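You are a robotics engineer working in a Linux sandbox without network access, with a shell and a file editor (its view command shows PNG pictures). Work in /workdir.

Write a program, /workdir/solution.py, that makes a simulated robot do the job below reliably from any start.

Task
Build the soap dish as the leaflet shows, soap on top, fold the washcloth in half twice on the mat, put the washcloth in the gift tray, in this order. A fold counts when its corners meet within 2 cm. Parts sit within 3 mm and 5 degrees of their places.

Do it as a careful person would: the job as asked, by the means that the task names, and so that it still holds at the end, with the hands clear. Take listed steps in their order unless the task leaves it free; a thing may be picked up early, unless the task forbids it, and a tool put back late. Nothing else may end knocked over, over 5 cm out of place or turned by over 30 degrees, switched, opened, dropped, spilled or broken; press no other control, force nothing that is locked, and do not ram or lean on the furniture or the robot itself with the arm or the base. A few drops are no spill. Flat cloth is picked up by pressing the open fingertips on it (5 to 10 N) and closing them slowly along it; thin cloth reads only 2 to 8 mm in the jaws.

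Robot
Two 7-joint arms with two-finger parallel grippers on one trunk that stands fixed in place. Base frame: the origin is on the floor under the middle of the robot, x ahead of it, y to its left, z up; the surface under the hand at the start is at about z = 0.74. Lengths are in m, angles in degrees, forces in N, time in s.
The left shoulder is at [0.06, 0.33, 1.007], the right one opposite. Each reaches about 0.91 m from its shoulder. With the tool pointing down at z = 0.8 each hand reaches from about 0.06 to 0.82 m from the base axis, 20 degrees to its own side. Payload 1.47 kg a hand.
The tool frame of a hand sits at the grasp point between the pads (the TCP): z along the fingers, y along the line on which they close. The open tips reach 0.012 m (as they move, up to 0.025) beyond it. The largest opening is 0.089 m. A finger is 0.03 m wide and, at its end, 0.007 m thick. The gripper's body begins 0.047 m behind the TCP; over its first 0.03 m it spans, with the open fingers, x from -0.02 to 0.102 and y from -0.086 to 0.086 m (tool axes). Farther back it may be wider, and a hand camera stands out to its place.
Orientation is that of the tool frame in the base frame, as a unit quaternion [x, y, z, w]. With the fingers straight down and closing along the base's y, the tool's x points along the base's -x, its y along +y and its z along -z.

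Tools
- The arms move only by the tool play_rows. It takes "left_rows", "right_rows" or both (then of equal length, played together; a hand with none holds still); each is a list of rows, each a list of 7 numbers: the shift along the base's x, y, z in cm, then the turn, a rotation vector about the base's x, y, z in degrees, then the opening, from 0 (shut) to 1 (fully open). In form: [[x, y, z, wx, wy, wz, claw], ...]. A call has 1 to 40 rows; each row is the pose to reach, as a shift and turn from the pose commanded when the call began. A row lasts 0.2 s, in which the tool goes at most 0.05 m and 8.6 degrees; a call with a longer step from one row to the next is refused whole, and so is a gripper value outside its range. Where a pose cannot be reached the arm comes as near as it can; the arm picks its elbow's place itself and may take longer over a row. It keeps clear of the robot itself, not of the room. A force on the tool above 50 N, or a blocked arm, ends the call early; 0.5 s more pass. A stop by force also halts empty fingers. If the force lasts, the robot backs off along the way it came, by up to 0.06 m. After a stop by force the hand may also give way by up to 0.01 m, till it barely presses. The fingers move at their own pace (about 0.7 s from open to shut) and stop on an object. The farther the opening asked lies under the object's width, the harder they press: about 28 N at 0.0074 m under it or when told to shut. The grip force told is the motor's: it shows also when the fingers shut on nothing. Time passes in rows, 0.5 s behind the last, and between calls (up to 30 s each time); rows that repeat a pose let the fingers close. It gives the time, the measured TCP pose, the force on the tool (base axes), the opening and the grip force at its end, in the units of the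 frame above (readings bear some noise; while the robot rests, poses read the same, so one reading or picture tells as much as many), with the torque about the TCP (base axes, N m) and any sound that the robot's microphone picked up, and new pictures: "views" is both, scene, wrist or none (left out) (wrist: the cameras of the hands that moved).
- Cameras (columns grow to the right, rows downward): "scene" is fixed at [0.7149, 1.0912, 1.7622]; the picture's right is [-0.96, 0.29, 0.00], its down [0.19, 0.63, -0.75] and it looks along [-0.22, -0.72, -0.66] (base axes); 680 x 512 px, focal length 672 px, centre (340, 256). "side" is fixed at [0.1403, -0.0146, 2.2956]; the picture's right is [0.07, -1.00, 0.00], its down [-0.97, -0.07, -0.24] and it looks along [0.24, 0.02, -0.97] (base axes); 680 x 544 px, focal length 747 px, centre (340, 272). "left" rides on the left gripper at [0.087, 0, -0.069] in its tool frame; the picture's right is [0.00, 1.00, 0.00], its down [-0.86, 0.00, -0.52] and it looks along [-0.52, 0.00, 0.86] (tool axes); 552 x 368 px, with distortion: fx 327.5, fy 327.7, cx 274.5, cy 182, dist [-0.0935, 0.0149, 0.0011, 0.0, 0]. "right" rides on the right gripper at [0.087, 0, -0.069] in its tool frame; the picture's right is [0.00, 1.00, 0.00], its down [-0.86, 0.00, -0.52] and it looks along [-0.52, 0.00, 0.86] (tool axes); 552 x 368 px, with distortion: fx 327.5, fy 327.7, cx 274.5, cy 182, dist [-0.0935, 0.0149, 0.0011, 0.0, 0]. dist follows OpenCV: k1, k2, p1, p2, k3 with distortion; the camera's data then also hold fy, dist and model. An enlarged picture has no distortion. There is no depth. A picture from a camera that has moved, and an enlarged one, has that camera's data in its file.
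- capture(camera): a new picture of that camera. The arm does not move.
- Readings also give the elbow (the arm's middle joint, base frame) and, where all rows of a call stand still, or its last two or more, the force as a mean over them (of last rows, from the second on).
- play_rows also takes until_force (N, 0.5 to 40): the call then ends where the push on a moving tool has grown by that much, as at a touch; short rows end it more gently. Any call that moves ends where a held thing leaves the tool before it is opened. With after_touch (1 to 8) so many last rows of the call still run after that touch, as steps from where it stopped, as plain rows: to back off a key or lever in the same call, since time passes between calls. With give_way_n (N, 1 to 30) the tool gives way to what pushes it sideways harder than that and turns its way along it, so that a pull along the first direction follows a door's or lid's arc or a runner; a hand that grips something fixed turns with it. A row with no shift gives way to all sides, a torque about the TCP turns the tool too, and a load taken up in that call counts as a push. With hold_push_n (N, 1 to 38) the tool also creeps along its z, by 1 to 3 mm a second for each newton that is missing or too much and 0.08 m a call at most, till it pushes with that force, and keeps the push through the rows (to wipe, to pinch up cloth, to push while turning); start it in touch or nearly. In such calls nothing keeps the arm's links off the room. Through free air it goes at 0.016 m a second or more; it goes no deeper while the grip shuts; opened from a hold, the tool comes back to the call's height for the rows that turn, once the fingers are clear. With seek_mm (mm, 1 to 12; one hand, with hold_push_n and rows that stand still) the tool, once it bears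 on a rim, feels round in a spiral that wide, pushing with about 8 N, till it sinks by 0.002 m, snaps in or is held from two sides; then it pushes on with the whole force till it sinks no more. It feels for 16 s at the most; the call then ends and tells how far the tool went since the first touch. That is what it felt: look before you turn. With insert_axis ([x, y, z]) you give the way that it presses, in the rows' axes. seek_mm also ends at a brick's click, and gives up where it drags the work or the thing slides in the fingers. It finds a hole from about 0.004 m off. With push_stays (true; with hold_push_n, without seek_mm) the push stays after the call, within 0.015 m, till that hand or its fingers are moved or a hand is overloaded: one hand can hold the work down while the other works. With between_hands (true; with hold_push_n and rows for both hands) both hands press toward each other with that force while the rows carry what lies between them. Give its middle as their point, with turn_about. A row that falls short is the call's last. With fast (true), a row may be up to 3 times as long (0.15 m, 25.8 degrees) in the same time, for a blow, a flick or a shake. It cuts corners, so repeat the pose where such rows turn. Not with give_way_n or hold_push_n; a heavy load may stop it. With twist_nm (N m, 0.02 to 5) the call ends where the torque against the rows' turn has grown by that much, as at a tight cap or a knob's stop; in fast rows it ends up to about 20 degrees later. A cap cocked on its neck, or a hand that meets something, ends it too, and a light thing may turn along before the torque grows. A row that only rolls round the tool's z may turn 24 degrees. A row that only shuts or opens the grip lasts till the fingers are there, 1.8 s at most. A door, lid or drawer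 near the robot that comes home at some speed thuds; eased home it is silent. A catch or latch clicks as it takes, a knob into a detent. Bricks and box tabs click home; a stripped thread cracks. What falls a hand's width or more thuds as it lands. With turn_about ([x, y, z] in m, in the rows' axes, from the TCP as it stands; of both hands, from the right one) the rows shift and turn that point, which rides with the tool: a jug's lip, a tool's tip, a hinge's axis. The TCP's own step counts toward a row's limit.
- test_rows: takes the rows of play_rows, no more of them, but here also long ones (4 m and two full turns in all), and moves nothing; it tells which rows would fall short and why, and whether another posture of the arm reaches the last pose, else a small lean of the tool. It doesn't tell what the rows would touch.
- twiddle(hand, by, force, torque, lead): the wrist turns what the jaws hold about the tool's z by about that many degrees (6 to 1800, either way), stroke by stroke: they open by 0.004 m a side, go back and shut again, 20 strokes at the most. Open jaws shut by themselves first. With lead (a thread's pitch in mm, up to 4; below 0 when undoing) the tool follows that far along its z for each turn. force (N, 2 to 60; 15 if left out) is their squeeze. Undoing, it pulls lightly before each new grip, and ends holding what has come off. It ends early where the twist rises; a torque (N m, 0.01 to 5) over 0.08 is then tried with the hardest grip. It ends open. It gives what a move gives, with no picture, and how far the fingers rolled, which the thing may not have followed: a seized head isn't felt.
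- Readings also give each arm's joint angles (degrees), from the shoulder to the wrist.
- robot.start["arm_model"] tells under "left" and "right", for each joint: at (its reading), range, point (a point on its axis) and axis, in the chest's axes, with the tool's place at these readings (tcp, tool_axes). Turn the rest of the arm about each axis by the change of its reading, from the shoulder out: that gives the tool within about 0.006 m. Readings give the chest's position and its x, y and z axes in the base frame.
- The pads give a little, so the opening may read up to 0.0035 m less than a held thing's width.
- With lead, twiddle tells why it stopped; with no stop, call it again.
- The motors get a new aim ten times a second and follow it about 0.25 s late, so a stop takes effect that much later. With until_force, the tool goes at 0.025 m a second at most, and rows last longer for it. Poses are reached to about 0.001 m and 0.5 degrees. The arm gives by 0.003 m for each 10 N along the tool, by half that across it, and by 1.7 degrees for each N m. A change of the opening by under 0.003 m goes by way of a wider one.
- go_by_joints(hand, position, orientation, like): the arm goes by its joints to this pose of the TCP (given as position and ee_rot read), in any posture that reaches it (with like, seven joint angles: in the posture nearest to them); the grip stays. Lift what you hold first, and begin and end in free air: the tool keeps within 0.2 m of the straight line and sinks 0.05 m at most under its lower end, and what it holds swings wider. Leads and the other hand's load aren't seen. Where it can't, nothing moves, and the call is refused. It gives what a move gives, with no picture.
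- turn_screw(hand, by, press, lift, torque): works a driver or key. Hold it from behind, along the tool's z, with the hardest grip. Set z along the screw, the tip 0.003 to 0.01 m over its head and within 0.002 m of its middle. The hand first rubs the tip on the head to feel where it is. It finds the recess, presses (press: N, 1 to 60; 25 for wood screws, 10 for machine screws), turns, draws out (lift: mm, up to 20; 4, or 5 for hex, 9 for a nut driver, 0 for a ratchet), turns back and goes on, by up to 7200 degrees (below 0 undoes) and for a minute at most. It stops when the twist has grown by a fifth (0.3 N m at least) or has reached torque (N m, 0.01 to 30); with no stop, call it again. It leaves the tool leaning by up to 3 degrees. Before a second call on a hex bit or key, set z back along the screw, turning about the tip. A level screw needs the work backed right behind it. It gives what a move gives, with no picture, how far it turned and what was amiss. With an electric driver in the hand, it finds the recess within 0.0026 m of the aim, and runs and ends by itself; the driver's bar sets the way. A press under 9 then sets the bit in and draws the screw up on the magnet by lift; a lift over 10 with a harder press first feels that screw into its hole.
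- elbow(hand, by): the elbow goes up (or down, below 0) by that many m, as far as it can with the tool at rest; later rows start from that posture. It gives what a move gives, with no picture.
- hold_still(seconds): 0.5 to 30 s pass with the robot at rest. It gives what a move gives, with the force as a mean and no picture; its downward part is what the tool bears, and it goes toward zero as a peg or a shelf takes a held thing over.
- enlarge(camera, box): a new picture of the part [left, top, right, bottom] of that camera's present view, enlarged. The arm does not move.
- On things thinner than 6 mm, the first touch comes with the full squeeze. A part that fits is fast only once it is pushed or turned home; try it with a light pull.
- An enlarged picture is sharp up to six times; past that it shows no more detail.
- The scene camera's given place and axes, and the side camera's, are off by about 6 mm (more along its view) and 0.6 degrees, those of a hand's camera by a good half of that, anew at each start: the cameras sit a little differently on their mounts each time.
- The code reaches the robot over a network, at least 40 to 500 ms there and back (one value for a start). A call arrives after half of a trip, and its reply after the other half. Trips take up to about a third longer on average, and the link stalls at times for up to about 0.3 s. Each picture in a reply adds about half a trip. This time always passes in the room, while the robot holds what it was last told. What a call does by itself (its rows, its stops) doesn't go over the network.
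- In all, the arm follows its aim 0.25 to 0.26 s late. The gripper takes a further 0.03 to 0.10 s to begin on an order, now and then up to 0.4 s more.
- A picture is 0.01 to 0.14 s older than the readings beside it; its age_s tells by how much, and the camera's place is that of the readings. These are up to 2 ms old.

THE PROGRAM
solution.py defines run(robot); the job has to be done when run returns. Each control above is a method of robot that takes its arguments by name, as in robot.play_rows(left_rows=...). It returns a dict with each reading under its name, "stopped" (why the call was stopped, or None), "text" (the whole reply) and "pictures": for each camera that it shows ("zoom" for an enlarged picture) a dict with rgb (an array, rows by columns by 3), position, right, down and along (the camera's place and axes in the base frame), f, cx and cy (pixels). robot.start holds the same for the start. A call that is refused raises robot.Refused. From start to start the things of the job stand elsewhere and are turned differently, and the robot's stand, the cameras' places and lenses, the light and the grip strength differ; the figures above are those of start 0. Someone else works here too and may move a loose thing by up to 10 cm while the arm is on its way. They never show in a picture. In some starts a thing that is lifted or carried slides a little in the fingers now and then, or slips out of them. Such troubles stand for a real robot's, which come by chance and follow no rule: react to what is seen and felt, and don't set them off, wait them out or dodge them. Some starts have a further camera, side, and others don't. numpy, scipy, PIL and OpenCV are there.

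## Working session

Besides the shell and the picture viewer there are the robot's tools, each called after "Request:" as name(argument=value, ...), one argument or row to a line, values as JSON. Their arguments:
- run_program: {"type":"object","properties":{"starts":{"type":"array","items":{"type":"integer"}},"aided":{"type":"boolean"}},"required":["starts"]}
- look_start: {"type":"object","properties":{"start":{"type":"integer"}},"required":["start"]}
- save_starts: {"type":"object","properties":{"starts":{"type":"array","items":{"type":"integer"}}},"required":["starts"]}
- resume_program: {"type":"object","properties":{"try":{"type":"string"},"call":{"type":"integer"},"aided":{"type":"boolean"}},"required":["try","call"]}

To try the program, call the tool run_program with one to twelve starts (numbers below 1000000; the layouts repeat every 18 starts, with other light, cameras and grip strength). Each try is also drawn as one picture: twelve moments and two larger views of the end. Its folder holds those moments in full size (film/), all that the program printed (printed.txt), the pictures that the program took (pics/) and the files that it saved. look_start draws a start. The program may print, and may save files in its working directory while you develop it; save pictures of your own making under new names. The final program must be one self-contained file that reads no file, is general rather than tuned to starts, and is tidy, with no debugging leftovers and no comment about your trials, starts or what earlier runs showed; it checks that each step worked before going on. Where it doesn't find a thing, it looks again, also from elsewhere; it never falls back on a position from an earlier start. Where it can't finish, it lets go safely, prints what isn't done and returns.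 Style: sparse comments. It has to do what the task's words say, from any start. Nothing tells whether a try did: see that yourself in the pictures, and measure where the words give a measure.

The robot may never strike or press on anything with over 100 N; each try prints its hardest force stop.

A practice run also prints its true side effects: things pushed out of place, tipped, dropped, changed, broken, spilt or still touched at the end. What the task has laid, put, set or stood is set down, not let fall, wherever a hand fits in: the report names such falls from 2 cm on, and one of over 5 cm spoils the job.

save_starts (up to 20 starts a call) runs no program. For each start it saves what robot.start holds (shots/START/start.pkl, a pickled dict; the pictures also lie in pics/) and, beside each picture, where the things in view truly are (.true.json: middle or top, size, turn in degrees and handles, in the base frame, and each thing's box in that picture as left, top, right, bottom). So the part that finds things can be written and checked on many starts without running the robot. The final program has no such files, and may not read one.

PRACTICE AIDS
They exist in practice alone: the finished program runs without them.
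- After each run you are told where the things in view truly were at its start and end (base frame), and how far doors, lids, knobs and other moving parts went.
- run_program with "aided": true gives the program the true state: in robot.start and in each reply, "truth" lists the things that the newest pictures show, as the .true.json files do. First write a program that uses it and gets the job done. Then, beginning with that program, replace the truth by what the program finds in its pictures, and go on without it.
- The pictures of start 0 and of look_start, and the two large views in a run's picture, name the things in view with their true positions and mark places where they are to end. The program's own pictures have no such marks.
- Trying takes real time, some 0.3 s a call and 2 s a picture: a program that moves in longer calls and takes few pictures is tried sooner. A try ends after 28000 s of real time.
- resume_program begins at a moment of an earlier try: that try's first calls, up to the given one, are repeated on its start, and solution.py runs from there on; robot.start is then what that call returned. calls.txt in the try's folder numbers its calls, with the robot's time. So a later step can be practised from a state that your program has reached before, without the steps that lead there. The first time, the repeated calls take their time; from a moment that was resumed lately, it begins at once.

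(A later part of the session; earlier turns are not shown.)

```bash
cd /workdir; ls src; cat src/60_cloth.py
```

```text
00_head.py
10_motion.py
20_camera.py
25_fitting.py
30_finding.py
35_outline.py
40_workplace.py
50_dish.py
55_cloth_grips.py
58_unfold.py
60_cloth.py
70_run.py
# ---------------------------------------------------------------- folding the washcloth

MAX_CLOTH_STEPS = 60
OVERHANG = 0.019
HITCH_SHIFT = 0.012
USUAL_CANT = 15
MOST_INSET = {"folded": 0.0185, "pulled": 0.017, "laid": 0.0152}
# For no, one and two folds: the outline's height, the camera's, and the bounds of the sides along and across the first fold's way.
SHAPES = ((0.745, 0.5, (0.276, 0.315), (0.276, 0.315)),
          (0.749, 0.42, (0.136, 0.162), (0.28, 0.318)),
          (0.756, 0.32, (0.122, 0.17), (0.128, 0.178)))


class ClothFolder(ClothSpreader):
    def __init__(self, robot):
        super().__init__(robot)
        self.folds = 0
        self.fold_yaw = 0
        self.fold_side = 1
        self.off_mat = 0.0
        self.stage, self.flap, self.cant = "folded", CLOTH / 2, USUAL_CANT

    def corners_of(self, outline):
        """Near left, near right, far right and far left, as seen toward the first fold, if the cloth has its due shape."""
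        box = outline.box()
        turn = wrap(box.yaw - self.fold_yaw, 90)
        size = box.size if abs(wrap(box.yaw - self.fold_yaw - turn, 180)) < 45 else box.size[::-1]
        box = replace(box, yaw=self.fold_yaw + turn)
        corners = [outline.nearest(box.point(*xy), 0.04) for xy in np.roll(rectangle(size), -1, 0)]
        if not all(corners):
            return None
        sides = [dist(corners[i - 1].p, corners[i].p) for i in range(4)]
        note("sides", self.folds, np.round(sides, 3), outline.area / np.prod(size))  # DEV
        if not all(low < side < high for side, (low, high) in zip(sides, SHAPES[self.folds][2:] * 2)) or outline.area < 0.8 * np.prod(size):
            return None
        self.fold_yaw = box.yaw
        return corners

    def corners_meet(self, outline, corners):
        if self.folds < 2:
            note("inset", [outline.inset_at(corner) for corner in corners[:2 * self.folds]])  # DEV
            return all(outline.inset_at(corner) < 0.014 for corner in corners[:2 * self.folds])
        (corner, near), far = corners[:2][::self.fold_side], corners[:1:-1][::self.fold_side][0]
        inset = outline.inset_at(corner)
        if self.stage == "folded":
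            self.flap = dist(corner.p, near.p)
        # Less cant takes the upper layers back toward the crease, as is due where they reach past the bottom one.
        self.cant = min(np.interp(self.flap, [0.151, 0.158], [13, 0]) + np.interp(inset, [0.012, 0.016], [0, 10]), 20)
        note("inset", inset, "flap", self.flap, "open", dist(corner.p, far.p), self.stage, "cant", self.cant)  # DEV
        return inset < MOST_INSET[self.stage] and (self.stage == "laid" or dist(corner.p, far.p) < 0.1565)

    def flip(self, hand, corner, goal, side, pitches=(0, 4, -4, 8, -8)):
        """How to take the two layers near that corner, carry them over to the goal and leave them there."""
        way, length = unit((goal - corner)[:2]), dist(goal, corner)
        start = corner[:2] - side * (0.04, 0.033, 0.046)[self.misses % 3] * perp(way)
        yaw, end = bearing(way) + 90 * side, length - 0.02

        def pose(u, height, width=0.0):
            return tip_pose(start + way * u, 0.754 + height, yaw, way * np.interp(u, [0.03, 0.08, 0.2], [0, 10, -35]), width)

        arc = [pose(u, min(0.8 * math.sqrt(u * (length - u)), 0.9 * (end - u) + 0.012)) for u in np.linspace(0.03, end, 14)]
        away = [pose(end + u, up, width) for u, up, width in ((0.01, 0.014, 0.012), (0.02, 0.015, 0.016), (0.045, 0.024, 0.016), (0.05, 0.07, 0.016))]
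        deeper = (0, 0.003, 0.0055)[self.misses % 3]
        scoops = [self.scoop_at(start + deeper * way, -way, yaw, 0.023, 0.007, draw=0.01 + deeper, pitch=pitch) for pitch in pitches]
        return next((scoop for scoop in scoops if self.able(hand, scoop.extremes)), scoops[0]), arc, away

    def flipping_hand(self, corner, goal, side, with_ease=False):
        reach = {}
        for hand in HANDS:
            scoop, arc, away = self.flip(hand, corner, goal, side, [0]) if with_ease else self.flip(hand, corner, goal, side)
            poses = scoop.extremes + arc[1::2] + away[2:] * with_ease
            if self.able(hand, poses):
                reach[hand] = max(stretch(hand, pose) for pose in poses) + abs(scoop.pitch)
        return min(reach, key=reach.get, default=None)

    def clamp_at(self, corner, yaw, side):
        """The right hand's grip on all four layers beside that corner, askew where the arm would fold up too far."""
        edge = corner[:2] - side * (0.025, 0.021, 0.03)[self.misses % 3] * perp(heading(yaw))
        for skew in range(0, 21 if side > 0 else 1, 5):
            out = heading(yaw + 180 - skew)
            along, across = self.mat.local(self.mat.p[:2] - out)
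            tilt = Rotation.from_rotvec(at(heading(yaw), 0) * side * self.cant, degrees=True)
            clamp = Clamp(edge, out, (TABLE_EDGE - self.mat.local(edge)[0] - 0.015 * abs(across)) / along, tilt)
            if clamp.stretch > 0.2:
                break
        return clamp

    def pull_plan(self, corners, yaw, side, least_stretch=0.0):
        """The hand, its hold on the second fold and the shift that makes the open corner jut out over the table's edge."""
        (corner, near), far = corners[:2][::side], corners[:1:-1][::side][1]
        out, edge, middle = -side * perp(heading(yaw)), near[:2] + 0.03 * unit(far - near)[:2], np.mean(corners, 0)
        # A pull in line with the cloth's middle does not turn it.
        lead, shift = at(unit(edge - 0.02 * out - middle[:2]), 0), np.zeros(3)
        for passes in range(6):
            clamp = self.clamp_at(corner + shift, yaw, side)
            shift = shift + lead * (clamp.room - OVERHANG) / (lead[:2] @ heading(self.mat.yaw))
            if passes and clamp.stretch < least_stretch:
                shift = shift + at(0.009 * perp(heading(self.mat.yaw)), 0) * np.sign(clamp.edge[1] - SHOULDER["right"][1])
        shift = shift + at(HITCH_SHIFT * out, 0)
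        rim = np.array([p + (q - p) * t for p, q in zip(corners, np.roll(corners, 1, 0)) for t in (0, 0.3, 0.7)])
        swept = np.concatenate([rim + shift * t for t in np.linspace(0, 1, 6)])
        ways = []
        for hand, turn in itertools.product(HANDS, (90, -90)):
            scoop = self.scoop_at(edge, out, bearing(out) + turn, 0.03, 0.0135, push=0.008, last_slope=-10, slant=0.45)
            poses = scoop.extremes + [scoop.roll[-1].shifted(shift)]
            if self.able(hand, poses) and min(stretch(hand, pose) for pose in poses) > 0.2:
                ways.append((max(abs(stretch(hand, pose) - 0.4) for pose in poses), hand, scoop, shift, clamp, self.tray.outside(swept, TRAY).min()))
        return min(ways, key=lambda way: way[0])[1:] if ways else None

    def folding_place(self):
        """Where the once folded cloth is to lie, its x pointing to the fold, and to which side it is then folded."""
        cells = np.array(list(itertools.product(np.linspace(-1, 1, 7) * CLOTH / 4, np.linspace(-1, 1, 14) * CLOTH / 2, [0])))
        ways = []
        for turn, x, y in itertools.product(range(-10, 11, 5), np.arange(-0.13, 0.09, 0.01), np.arange(-0.02, 0.35, 0.01)):
            place = Spot(self.mat.point(x, y), self.mat.yaw + turn)
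            points = place.p + cells @ place.frame[1].T
            swept = np.r_[points, points - at(0.05 * heading(place.yaw), 0)]
            if self.tray.outside(swept, TRAY).min() > 0.015 and on_table(self.mat, points, 0.01).all():
                off = ramp(self.mat.outside(points, MAT), -0.025, 0.012)
                ways += [(off.mean() + 2 * off[side * cells[:, 1] > 0].mean() + abs(side * turn - 5) / 300 + 0.3 * math.hypot(x + 0.08, y)
                          + 0.02 * side, place, side) for side in (1, -1) if side * turn >= 0]
        for cost, place, side in sorted(ways, key=lambda way: way[0]):
            hands = self.abreast(place, CLOTH / 4, 0.75, CLOTH / 2 - 0.02)
            start, goal = (place.point(0.006 - CLOTH / 4, end * (CLOTH / 2 + 0.004)) for end in (-side, side))
            if not all(pose and not any(pose.lean) for pose in hands.values()) or not self.flipping_hand(start, goal, side, with_ease=True):
                continue
            quarter = [place.point(*xy) for xy in np.roll(rectangle((CLOTH / 2, CLOTH / 2), (0, side * CLOTH / 4)), -1, 0)]
            plan = self.pull_plan(quarter, place.yaw, side)
            if plan and plan[3].stretch > 0.185 and plan[4] > 0.012:
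                note("place", place, side, cost)  # DEV
                return place, side
        raise Failed("there is no room to fold the washcloth")

    def first_fold(self, square):
        """Lifts the cloth by the middles of its side edges and lays the two hanging halves down together."""
        self.cant = USUAL_CANT
        place, self.fold_side = self.folding_place()
        self.off_mat = max(self.mat.outside(place.point(0, self.fold_side * CLOTH / 4), MAT), -0.08)
        ends = {"left": (square[0], square[3]), "right": (square[1], square[2])}

        def poses():
            found = {}
            for hand, (near, far) in ends.items():
                along = unit(far.p - near.p)[:2]
                middle = (near.p + far.p)[:2] / 2 - SIDE[hand] * 0.02 * perp(along) - 0.002 * along
                found[hand] = self.pinch_pose(hand, middle, bearing(along) - 90 * SIDE[hand])
            if not all(found.values()):
                raise OutOfPlace("the washcloth's edges are out of reach")
            return found

        reply = self.travel({hand: pose.raised(0.16) for hand, pose in poses().items()}, views="wrist")
        for hand in HANDS:
            view = self.view(hand, reply)
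            ends[hand] = [self.corner_near(view, corner) for corner in ends[hand]]
        self.pinch(poses())
        self.folds, self.fold_yaw, self.cloth_at = 1, place.yaw, place.p
        half, end = dist(*(self.pose(hand).p for hand in HANDS)) / 2, CLOTH / 4 - 0.005
        self.draw_both({hand: self.aim[hand].level(0.916) for hand in HANDS}, *[self.abreast(place, end - 0.2, 0.891, half)] * 3, step=0.02)
        self.draw_both(*(self.abreast(place, end - back, z, half) for back, z in ((0.12, 0.849), (0.01, 0.755), (0, 0.75))), step=0.015)
        self.grip({hand: 0.03 for hand in HANDS})
        self.move_all({hand: [self.aim[hand].raised(0.06)] for hand in HANDS})

    def second_fold(self, corners):
        """Turns one end over onto the other; a short drag on the layer below takes up the inner layer's slack."""
        side = self.fold_side
        goal, corner = corners[:2][::side]
        middle = np.mean([c.p for c in corners], 0)[:2] + unit(goal.p - corner.p)[:2] * CLOTH / 4
        hand = self.flipping_hand(corner.p, goal.p, side)
        if not hand or self.mat.outside(middle, MAT) > self.off_mat + 0.03:
            raise OutOfPlace("the washcloth lies badly for the second fold")
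        corner = self.corner_near(self.look_from(hand, self.flip(hand, corner.p, goal.p, side)[0].lookout), corner)
        scoop, arc, away = self.flip(hand, corner.p, goal.p, side)
        self.take_edges({hand: scoop}, 0.012)
        if not 0.0039 < self.opening(hand) < 0.0072:
            raise Failed("the fingers did not take both layers flat")
        self.folds, self.cloth_at, self.stage = 2, middle, "folded"
        self.draw({hand: arc[:9]}, step=0.025)
        self.draw({hand: arc[9:]}, step=0.02)
        dev_probe(self, hand, "arc")  # DEV
        # A thinner hold means that the edges have crept toward the fingertips.
        drag = np.interp(self.opening(hand), [0.0028, 0.0048], [0.012, 0.0035])
        self.lower(hand, self.aim[hand].raised(-0.02), 3, 0.003)
        dev_probe(self, hand, "down")  # DEV
        pressed = self.aim[hand]
        self.move(hand, pressed, pressed, pressed.shifted(at(-drag * scoop.out, 0)), step=0.002, hold_push_n=4, insert_axis=[0, 0, -1])
        dev_probe(self, hand, "dragged")  # DEV
        self.move(hand, *away, step=0.012)

    def pull_to_edge(self, corners):
        """Gives a finger room to get under all four layers."""
        plan = self.pull_plan([corner.p for corner in corners], self.fold_yaw, self.fold_side, 0.18)
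        if not plan or plan[3].stretch < 0.155 or plan[4] < -0.005 or not -12 < self.fold_side * (self.fold_yaw - self.mat.yaw) < 25:
            raise OutOfPlace("the folded washcloth cannot be got to the table's edge")
        hand, scoop, shift = plan[:3]
        note("pull", hand, scoop.edge, shift, scoop.yaw)  # DEV
        self.corner_near(self.look_from(hand, scoop.lookout.raised(0.02)), corners[self.fold_side > 0])
        self.take_edges({hand: scoop}, 0.025)
        dev_probe(self, hand, "hitched")  # DEV
        start = self.pose(hand).raised(0.006)
        self.cloth_at, self.stage = self.cloth_at[:2] + shift[:2], "pulled"
        self.draw({hand: [start, start.shifted(shift), start.shifted(shift)]}, step=0.012)
        dev_probe(self, hand, "pulled")  # DEV
        self.move(hand, *[self.aim[hand].shifted(at(scoop.out * u, up), width=width) for u, up, width
                          in ((0.004, 0, 0.02), (0.012, 0.004, 0.035), (0.025, 0.02, 0.04), (0.03, 0.07, 0.04))], step=0.012)

    def laying(self, clamp):
        """The way into the big compartment, along one of its diagonals; gives the poses and where the held edge then faces."""
        ways = []
        for out in (heading(self.tray.yaw + 90 * k) for k in range(4)):
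            aside, yaw = -self.fold_side * perp(out), bearing(clamp.out) + 90 + bearing(-out) - self.fold_yaw
            end, along = self.tray.point(BIG_BAY)[:2] + 0.038 * out + 0.056 * aside, unit(out + 0.85 * aside)
            path = [within_reach("right", tip_pose(end + along * u, z, yaw, -out * lean))
                    for u, z, lean in ((-0.2, 0.99, 10), (-0.19, 0.935, 10), (-0.14, 0.875, 10), (-0.02, 0.778, 0), (0, 0.762, 0))]
            if all(pose and self.feasible("right", pose) and stretch("right", pose) > 0.22 for pose in path):
                turn = abs(wrist_turn("right", path[0]) - wrist_turn("right", clamp.approach[0]))
                ways.append((turn / 30 + sum(np.linalg.norm(pose.lean) for pose in path) / 5, path, out))
        if not ways:
            raise Failed("the gift tray is out of reach")
        return min(ways, key=lambda way: way[0])[1:]

    def lay_in_tray(self, corners):
        hand, corner = "right", corners[self.fold_side < 0]
        clamp = self.clamp_at(corner.p, self.fold_yaw, self.fold_side)
        note("clamp", clamp and (clamp.edge, bearing(clamp.out), clamp.room), self.fold_yaw)  # DEV
        if clamp.room < 0.0095:
            return self.pull_to_edge(corners)
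        if clamp.stretch < 0.15:
            raise OutOfPlace("the folded washcloth lies too near the shoulder")
        self.follow_tray()
        yaw = bearing(clamp.out) + 90
        self.corner_near(self.look_from(hand, Pose(at(clamp.edge + 0.02 * heading(yaw), 0.89), yaw, width=0.085)), corner)
        path, out = self.laying(clamp)
        above, beside, below, under = clamp.approach
        self.travel({hand: above})
        self.move(hand, beside, below, below, step=0.015)
        self.settle(hand, below, 0.001, 2)
        self.lower(hand, under, 6, 0.005)
        self.move(hand, *clamp.bite, step=0.006)
        dev_probe(self, hand, "shut")  # DEV
        if not 0.0084 < self.opening(hand) < 0.0135:
            self.move(hand, *clamp.bite[-3::-1], under, below, beside, step=0.012)
            raise Failed("the fingers did not take all four layers flat")
        hold, inward = clamp.edge - 0.03 * clamp.out, unit(self.cloth_at[:2] - corner.p[:2])
        self.draw({hand: [tip_pose(hold + inward * u, z, yaw, -lean * clamp.out)
                          for u, z, lean in ((0.01, 0.8, 40), (0.04, 0.86, 25), (0.07, 0.95, 10), (0.07, 0.99, 10))]}, step=0.025)
        self.fold_yaw, self.cloth_at, self.stage = bearing(-out), self.tray.point(BIG_BAY), "laid"
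        self.draw({hand: path[:1] * 3}, step=0.03)
        self.draw({hand: path[1:]}, step=0.015)
        away = heading(path[-1].yaw - 90)
        self.move(hand, *[path[-1].shifted(at(away * u, up), width=width) for u, up, width
                          in ((0.006, 0, 0.02), (0.014, 0.004, 0.03), (0.03, 0.018, 0.03), (0.04, 0.07, 0.03))], step=0.012)

    def cloth_step(self):
        """Does the next thing that the cloth needs; tells whether it is finished."""
        outline = self.look_at_cloth(*SHAPES[self.folds][:2])
        corners = self.corners_of(outline)
        dev_state(self, corners)  # DEV
        in_tray = corners and all(Spot(self.tray.point(BIG_BAY), self.tray.yaw).outside(c.p, (0.2, 0.2)) < 0.006 for c in corners)
        try:
            if not corners:
                raise OutOfPlace("the washcloth does not have its due shape")
            if not self.corners_meet(outline, corners):
                raise OutOfPlace("the washcloth's corners do not meet")
            if self.folds == 0:
                self.first_fold(corners)
            elif self.folds == 1:
                self.second_fold(corners)
            elif not in_tray:
                self.lay_in_tray(corners)
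            else:
                return True
        except OutOfPlace as why:
            note("REOPEN", self.folds, why)  # DEV
            self.folds = self.fold_yaw = 0
            self.open_further(outline)
        return False

    def fold_cloth(self):
        for _ in range(MAX_CLOTH_STEPS):
            try:
                if self.misses:
                    self.free_hands()
                if self.cloth_step():
                    return
                self.misses = 0
            except Failed as trouble:
                note("TROUBLE", trouble)  # DEV
                self.misses += 1
        raise Failed("the washcloth does not come out right")
```

```bash
cd /workdir; ls runs | tail -15; tail -40 runs/084_start310/log.txt | cut -c1-250
```

```text
083_start213
083_start214
083_start215
084_start307
084_start310
084_start311
084_start312
084_start313
084_start314
084_start315
084_start316
084_start318
084_start319
084_start320
084_start323
#295 t602 edge touch [-0.2211 1.593 0.2268] [-1.9 -1.7 2.7]
#296 t606 scoop [[0.0181 [-0.3 2.7 6.5]]]
#297 t608 scoop [[0.0044 [1.9 0.2 8.9]]]
#300 t614 PROBE arc P<464.8,-136.4,786.8 y-179.2 l-0.8,35.3> [-0.5 0.5 -0.3] 0.004 along [0, 8, -4, -12] across [0, -1, 5, 5] z [5, 13, 33, 36] xy 21
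#302 t616 PROBE down P<465.1,-137.1,777.7 y-179.2 l-0.7,35.3> [0.5 -0.4 2.4] 0.004 along [0, 8, -2, -11] across [0, -1, 6, 6] z [5, 10, 25, 29] xy 20
#304 t618 PROBE dragged P<464.2,-141.5,776.3 y-179.2 l-0.8,35.6> [0.6 2.5 3.4] 0.004 along [0, 9, 1, -7] across [0, -1, 5, 5] z [5, 10, 24, 29] xy 17
#307 t625 cloth 0.255 <492.8,-63.7,756.0 y-86.7 s0.00> [0.1541 0.1578] [<573.7,-135.4,756.0 y-43.2 s0.94> <564.0,13.4,756.0 y45.7 s0.88> <415.2,9.5,756.0 y128.6 s0.76> <427.4,-144.4,756.0 y-128.5 s1.00>] 
   TRUE [[426, -145, 749], [429, -141, 758], [428, -131, 765], [427, -136, 745]] open 0.27 top 0.778 d01 5 d23 5 d02 14 d13 5 d03 9 d12 10
#307 t625 sides 2 [0.149 0.154 0.147 0.149] 0.9315
#307 t625 STATE 2 True order [3, 0, 1, 2] along [0, 9, 5, -5] across [0, -2, 2, 1] z [5, 9, 18, 25] xy 14 xyz 21
#307 t625 inset 0.017 flap 0.1543 open 0.1466 folded cant 16.84
#307 t625 clamp [[0.426 -0.1194] -176.7 -0.08512] 3.271
#307 t625 pull right [0.4452 0.01028 0.742] [-0.1049 0.1286 0] 183.3
#309 t631 corner <415.2,9.5,756.0 y128.6 s0.76> <415.7,10.3,756.0 y123.6 s0.77>
#312 t637 edge touch [1.139 0.3449 0.8249] [0 2.6 2.3]
#313 t639 scoop [[0.0219 [-0.2 3.8 5]]]
#314 t641 scoop [[0.0098 [0.9 1.8 7.5]]]
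#315 t641 PROBE hitched P<449.0,-16.5,780.5 y-176.9 l1.1,-10.2> [0.9 1.8 7.5] 0.0098 along [0, 9, 6, -5] across [0, -2, 2, -1] z [5, 9, 18, 25] xy 14
#317 t645 PROBE pulled P<341.4,110.6,783.0 y-176.8 l0.6,-10.3> [1.2 -0.1 1.4] 0.0098 along [0, 13, 12, 2] across [0, -11, -10, -12] z [-18, -8, 1, 8] xy 17
#320 t652 posture right P<379.9,-410.0,999.8 y170.0 l-0.1,0.0> [-12.5 -28.6 -1.3 138.3 -0.7 70.4 -3.4]
#322 t656 cloth 0.242 <387.9,52.4,756.0 y-0.9 s0.00> [0.1501 0.152] [<460.1,-24.8,756.0 y-48.0 s0.94> <453.3,127.5,756.0 y47.4 s1.00> <313.9,124.0,756.0 y141.7 s0.93> <319.5,-16.6,756.0 y-132.8 s0.66>] 
   TRUE [[317, -22, 731], [318, -21, 741], [315, -10, 747], [327, -8, 721]] open 0.25 top 0.776 d01 1 d23 12 d02 12 d13 16 d03 17 d12 11
#322 t656 sides 2 [0.139 0.141 0.141 0.152] 0.9398
#322 t656 STATE 2 True order [3, 0, 1, 2] along [0, 14, 13, 2] across [0, -10, -9, -12] z [-19, -9, 1, 7] xy 17 xyz 29
#322 t656 inset 0.016 flap 0.1543 open 0.1408 pulled cant 16.84
#322 t656 clamp [[0.3199 0.008384] 179.1 0.02138] -0.8661
#324 t661 tray <565.6,-350.1,766.0 y135.7 s0.78>
#325 t664 corner <319.5,-16.6,756.0 y-132.8 s0.66> <316.0,-14.3,756.0 y-134.6 s0.77>
#330 t675 PROBE shut P<334.5,12.9,777.8 y-83.9 l45.3,-13.8> [1 0.5 -0.2] 0.011 along [0, 9, 5, -5] across [0, -20, -10, -18] z [26, 45, 53, 55] xy 22
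#335 t692 cloth 0.254 <492.6,-292.7,756.0 y-44.7 s0.00> [0.1558 0.1607] [<499.3,-394.8,756.0 y-87.8 s0.93> <601.9,-293.5,756.0 y-3.8 s0.90> <491.5,-189.2,756.0 y90.4 s1.00> <386.7,-300.2,756.0 y-164.2 s0.87>] 
   TRUE [[393, -298, 774], [398, -300, 782], [405, -292, 787], [401, -290, 768]] open 0.26 top 0.787 d01 5 d23 4 d02 13 d13 10 d03 11 d12 11
#335 t692 sides 2 [0.152 0.153 0.147 0.144] 0.9023
#335 t692 STATE 2 True order [3, 0, 1, 2] along [0, 11, 9, -1] across [0, 0, 5, 4] z [28, 34, 42, 47] xy 13 xyz 20
#335 t692 inset 0.00922 flap 0.1543 open 0.1471 laid cant 6.842
#335 t692 STEP DONE
#336 t694 soap rough <631.7,-430.5,795.9 y48.0 s0.79>
#336 t694 dish <630.5,-430.2,760.4 y225.7 s0.80>
#336 t694 soap <631.9,-431.2,797.1 y45.7 s0.82> [-0.2985 1.713] -0.01743
#336 t694 STEP DONE
#336 t694 ALL DONE
```

```bash
cd /workdir; ls runs/084_start310 runs/084_start310/film; grep -n -E "BIG_BAY|TRAY =" src/00_head.py src/30_finding.py src/40_workplace.py; sed -n 1,200p runs/084_start310/printed.txt | head -30
```

```text
runs/084_start310:
calls.txt
film
film.png
log.txt
pics
printed.txt
r001.pkl
r003.pkl
r004.pkl
r005.pkl
r006.pkl
r008.pkl
r009.pkl
r010.pkl
r011.pkl
r012.pkl
r015.pkl
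r017.pkl
r020.pkl
r023.pkl
r029.pkl
r030.pkl
r033.pkl
r036.pkl
r043.pkl
r045.pkl
r048.pkl
r057.pkl
r061.pkl
r063.pkl
r070.pkl
r072.pkl
r076.pkl
r084.pkl
r088.pkl
r090.pkl
r097.pkl
r099.pkl
r103.pkl
r113.pkl
r117.pkl
r119.pkl
r126.pkl
r128.pkl
r132.pkl
r136.pkl
r140.pkl
r151.pkl
r155.pkl
r161.pkl
r163.pkl
r164.pkl
r168.pkl
r170.pkl
r180.pkl
r188.pkl
r189.pkl
r190.pkl
r191.pkl
r195.pkl
r197.pkl
r203.pkl
r205.pkl
r206.pkl
r217.pkl
r219.pkl
r230.pkl
r232.pkl
r244.pkl
r246.pkl
r258.pkl
r259.pkl
r277.pkl
r278.pkl
r279.pkl
r290.pkl
r292.pkl
r300.pkl
r302.pkl
r304.pkl
r307.pkl
r309.pkl
r315.pkl
r317.pkl
r322.pkl
r324.pkl
r325.pkl
r330.pkl
r335.pkl
r336.pkl
solution.py
state205.pkl
state217.pkl
state230.pkl
state244.pkl
state258.pkl
state278.pkl
state290.pkl
state307.pkl
state322.pkl
state335.pkl

runs/084_start310/film:
00_0s.png
01_26s.png
02_62s.png
03_86s.png
04_129s.png
05_167s.png
06_234s.png
07_291s.png
08_404s.png
09_498s.png
10_653s.png
11_700s.png
src/30_finding.py:6:TRAY = (0.334, 0.210, 0.024)
src/30_finding.py:7:BIG_BAY, DISH_BAY = 0.064, -0.101
src/30_finding.py:27:    rectangle(TRAY), rectangle((0.196, 0.2), (BIG_BAY, 0))[::-1], rectangle((0.123, 0.2), (DISH_BAY, 0))[::-1])])
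All done.
```

View /workdir/runs/084_start310/film/11_700s.png

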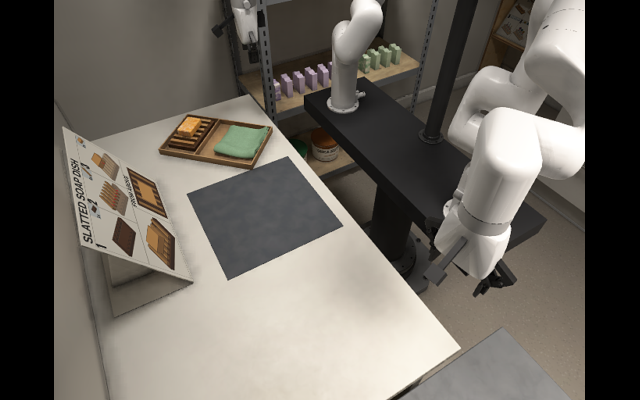

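```bash
cd /workdir; for s in runs/084_start*; do echo $s; grep -E "tray <" $s/log.txt | tail -1 | cut -c1-100; grep TRUE $s/log.txt | tail -1 | cut -c1-130; grep " cloth " $s/log.txt | tail -1 | cut -c1-260; done; grep -n "def follow_tray" -A25 src/*.py
```

```text
runs/084_start307
#273 t540 tray <622.8,-307.6,766.3 y42.1 s0.87>
   TRUE [[654, -361, 772], [664, -365, 748], [661, -372, 753], [665, -373, 758]] open 0.26 top 0.784 d01 11 d23 4 d02 13 d13 8 d03
#286 t572 cloth 0.256 <675.6,-267.1,756.0 y36.5 s0.00> [0.1547 0.1599] [<769.6,-280.2,756.0 y-9.3 s1.00> <693.7,-160.5,756.0 y75.6 s0.87> <570.4,-249.7,756.0 y170.0 s0.95> <665.1,-374.2,756.0 y-90.4 s0.89>] 
runs/084_start310
#324 t661 tray <565.6,-350.1,766.0 y135.7 s0.78>
   TRUE [[393, -298, 774], [398, -300, 782], [405, -292, 787], [401, -290, 768]] open 0.26 top 0.787 d01 5 d23 4 d02 13 d13 10 d03
#335 t692 cloth 0.254 <492.6,-292.7,756.0 y-44.7 s0.00> [0.1558 0.1607] [<499.3,-394.8,756.0 y-87.8 s0.93> <601.9,-293.5,756.0 y-3.8 s0.90> <491.5,-189.2,756.0 y90.4 s1.00> <386.7,-300.2,756.0 y-164.2 s0.87>] 
runs/084_start311
#306 t609 tray <695.3,-389.9,766.2 y117.4 s0.87>
   TRUE [[634, -439, 763], [633, -440, 755], [643, -436, 748], [623, -425, 767]] open 0.24 top 0.79 d01 1 d23 23 d02 9 d13 18 d03 
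#319 t643 cloth 0.241 <659.6,-338.1,756.0 y28.9 s0.00> [0.1534 0.1549] [<749.5,-357.7,756.0 y-19.5 s1.00> <690.3,-236.3,756.0 y70.5 s0.96> <560.7,-314.6,756.0 y168.1 s0.97> <633.8,-440.6,756.0 y-99.2 s0.93>] 
runs/084_start312
#311 t718 tray <610.0,-329.5,765.4 y341.3 s0.92>
   TRUE [[640, -252, 770], [627, -245, 763], [627, -246, 755], [636, -248, 749]] open 0.27 top 0.774 d01 15 d23 9 d02 14 d13 9 d03
#325 t756 cloth 0.255 <671.4,-341.4,756.0 y68.6 s0.00> [0.1512 0.1588] [<714.9,-439.5,756.0 y-70.1 s1.00> <767.2,-299.0,756.0 y24.5 s0.99> <625.1,-242.9,756.0 y114.1 s1.00> <576.9,-385.4,756.0 y-158.9 s0.94>] 
runs/084_start313
#489 t1120 tray <537.5,-374.9,766.1 y176.0 s0.81>
   TRUE [[408, -307, 749], [396, -304, 754], [395, -303, 761], [405, -304, 773]] open 0.25 top 0.781 d01 12 d23 10 d02 14 d13 9 d0
#502 t1155 cloth 0.254 <463.2,-383.4,756.0 y82.0 s0.00> [0.1528 0.1628] [<526.4,-469.1,756.0 y-58.1 s0.79> <548.5,-318.0,756.0 y41.0 s0.94> <391.6,-300.2,756.0 y136.0 s0.68> <390.7,-441.0,756.0 y-137.2 s0.72>] 
runs/084_start314
#313 t671 tray <507.8,-412.3,764.9 y302.7 s0.78>
   TRUE [[444, -435, 769], [435, -438, 759], [432, -439, 753], [441, -433, 747]] open 0.27 top 0.774 d01 9 d23 11 d02 13 d13 8 d03
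#326 t707 cloth 0.25 <538.8,-454.4,756.0 y-55.2 s0.00> [0.1525 0.1563] [<644.0,-474.3,756.0 y-14.5 s0.93> <554.5,-353.6,756.0 y81.6 s0.93> <432.7,-437.7,756.0 y170.5 s1.00> <524.5,-558.0,756.0 y-95.6 s0.92>] 
runs/084_start315
#413 t785 tray <566.9,-284.6,765.5 y302.5 s0.89>
   TRUE [[511, -324, 748], [508, -313, 768], [499, -320, 759], [502, -323, 752]] open 0.26 top 0.783 d01 11 d23 4 d02 13 d13 12 d0
#426 t818 cloth 0.249 <598.8,-354.3,756.0 y-66.4 s0.00> [0.1533 0.159] [<700.3,-392.2,756.0 y-22.0 s0.89> <636.0,-255.5,756.0 y72.2 s1.00> <497.0,-320.9,756.0 y168.6 s0.80> <570.6,-442.2,756.0 y-109.5 s0.92>] 
runs/084_start316
#222 t429 tray <505.7,-347.2,765.5 y7.7 s0.85>
   TRUE [[484, -270, 752], [494, -276, 747], [496, -262, 767], [485, -265, 758]] open 0.26 top 0.778 d01 12 d23 11 d02 14 d13 14 d
#235 t462 cloth 0.253 <570.6,-326.6,756.0 y-81.1 s0.00> [0.1567 0.1568] [<526.1,-413.0,756.0 y-87.8 s0.21> <657.5,-392.8,756.0 y-41.5 s0.93> <627.9,-245.8,756.0 y54.9 s1.00> <484.3,-263.7,756.0 y145.1 s0.84> <506.4,-406.7,756.0 y-142.8 s0.69>] 
runs/084_start318
#515 t1067 tray <593.7,-293.4,766.3 y237.7 s0.96>
   TRUE [[460, -368, 770], [452, -377, 758], [452, -378, 752], [465, -379, 749]] open 0.26 top 0.779 d01 12 d23 13 d02 13 d13 13 d
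#527 t1100 cloth 0.25 <551.8,-343.1,756.0 y-26.1 s0.00> [0.1537 0.157] [<585.0,-442.7,756.0 y-71.5 s0.96> <653.9,-308.7,756.0 y15.9 s0.94> <518.8,-251.5,756.0 y100.8 s0.60> <449.6,-378.3,756.0 y-163.0 s1.00>] 
runs/084_start319
#272 t617 tray <498.9,-476.9,765.2 y74.6 s0.64>
   TRUE [[426, -469, 759], [430, -469, 753], [426, -465, 747], [430, -453, 765]] open 0.25 top 0.779 d01 4 d23 13 d02 4 d13 16 d03
#285 t652 cloth 0.244 <516.4,-419.2,756.0 y-19.5 s0.00> [0.15 0.1576] [<612.8,-372.9,756.0 y20.1 s0.84> <468.9,-328.6,756.0 y120.5 s1.00> <423.1,-469.8,756.0 y-148.5 s1.00> <566.0,-500.4,756.0 y-62.1 s1.00>] 
runs/084_start320
#367 t873 tray <424.5,-655.0,765.5 y273.3 s0.90>
   TRUE [[340, -660, 762], [342, -658, 754], [352, -656, 747], [348, -660, 768]] open 0.26 top 0.782 d01 3 d23 6 d02 13 d13 6 d03 
#381 t912 cloth 0.255 <427.0,-721.3,756.0 y-81.1 s0.00> [0.1515 0.1579] [<511.8,-784.3,756.0 y-40.7 s0.88> <487.5,-635.3,756.0 y59.2 s1.00> <337.2,-659.0,756.0 y145.2 s0.95> <367.4,-806.5,756.0 y-123.6 s0.98>] 
runs/084_start323
#284 t573 tray <590.1,-271.5,765.5 y346.9 s0.80>
   TRUE [[596, -191, 754], [595, -191, 761], [608, -194, 767], [611, -193, 749]] open 0.26 top 0.775 d01 1 d23 3 d02 12 d13 16 d03
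#296 t606 cloth 0.255 <655.1,-277.3,756.0 y76.8 s0.00> [0.1519 0.1615] [<713.5,-369.6,756.0 y-62.6 s0.90> <742.0,-221.5,756.0 y34.0 s1.00> <592.9,-187.8,756.0 y125.0 s1.00> <575.3,-336.1,756.0 y-142.2 s1.00>] 
src/50_dish.py:138:    def follow_tray(self):
src/50_dish.py-139-        """Finds the tray anew; the dish has gone along with it."""
src/50_dish.py-140-        former = self.tray
src/50_dish.py-141-        self.locate_tray()
src/50_dish.py-142-        self.dish = replace(self.dish, p=at(self.tray.point(*former.local(self.dish.p)), self.dish.p[2]),
src/50_dish.py-143-                            yaw=self.dish.yaw + wrap(self.tray.yaw - former.yaw))
src/50_dish.py-144-
src/50_dish.py-145-    def note_slats(self, view):
src/50_dish.py-146-        """Replaces what was known of the slats and the cloth by what this view shows."""
src/50_dish.py-147-        found = find_slats(view, self.mat, self.tray, self.mat.p, (0.3, 0.62), 0.0025)
src/50_dish.py-148-        ends = [np.array([s.point(0.05), s.point(-0.05)]) for s in self.slats]
src/50_dish.py-149-        self.slats = [s for s, e in zip(self.slats, ends) if not view.sees(e, 12).all()]
src/50_dish.py-150-        for slat in found:
src/50_dish.py-151-            same = [s for s in self.slats if s.outside(slat.p, SLAT) < 0.008]
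src/50_dish.py-152-            if all(slat.score > s.score for s in same):
src/50_dish.py-153-                self.slats = [s for s in self.slats if all(s is not q for q in same)] + [slat]
src/50_dish.py-154-        plan = Plan(view, self.mat.p, (0.4, 0.62), 0.755, 0.005)
src/50_dish.py-155-        old = self.cloth_points[~view.sees(np.c_[self.cloth_points, np.full(len(self.cloth_points), plan.z)])]
src/50_dish.py-156-        self.cloth_points = np.r_[old, plan.points[(plan.green > 0.5) & (plan.points[..., 0] > self.mat.p[0] - 0.2)][:, :2]]
src/50_dish.py-157-
src/50_dish.py-158-    def locate_slats(self):
src/50_dish.py-159-        self.slats = []
src/50_dish.py-160-        for hand, offset in (("left", (-0.02, 0.33)), ("right", (-0.02, -0.05)), ("left", (-0.08, 0.15)), ("left", (0.1, 0.42)), ("right", (0, -0.35))):
src/50_dish.py-161-            self.note_slats(self.look(hand, self.mat.point(*offset), 0.48))
src/50_dish.py-162-            if sum(s.score > 0.75 for s in self.slats) >= len(POCKETS) - len(self.filled):
src/50_dish.py-163-                break
```

```bash
cd /workdir; ls runs/084_start310/pics | tail -8; python3 - <<'E'
import glob, cv2, numpy as np
ims=[]
for s in sorted(glob.glob('runs/084_start*')):
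    p=sorted(glob.glob(s+'/pics/*.png'), key=lambda x:int(x.split('/')[-1].split('_')[0]))
    im=cv2.imread(p[-2]) if len(p)>1 else None
    im=cv2.resize(im,(460,307))
    cv2.putText(im,s[-3:],(5,25),0,0.8,(0,0,255),2)
    ims.append(im)
cv2.imwrite('w/ends084.png',np.vstack([np.hstack(ims[i:i+3]) for i in range(0,12,3)]))
E
```

```text
374_right.json
374_right.png
379_right.json
379_right.png
385_right.json
385_right.png
386_right.json
386_right.png
```

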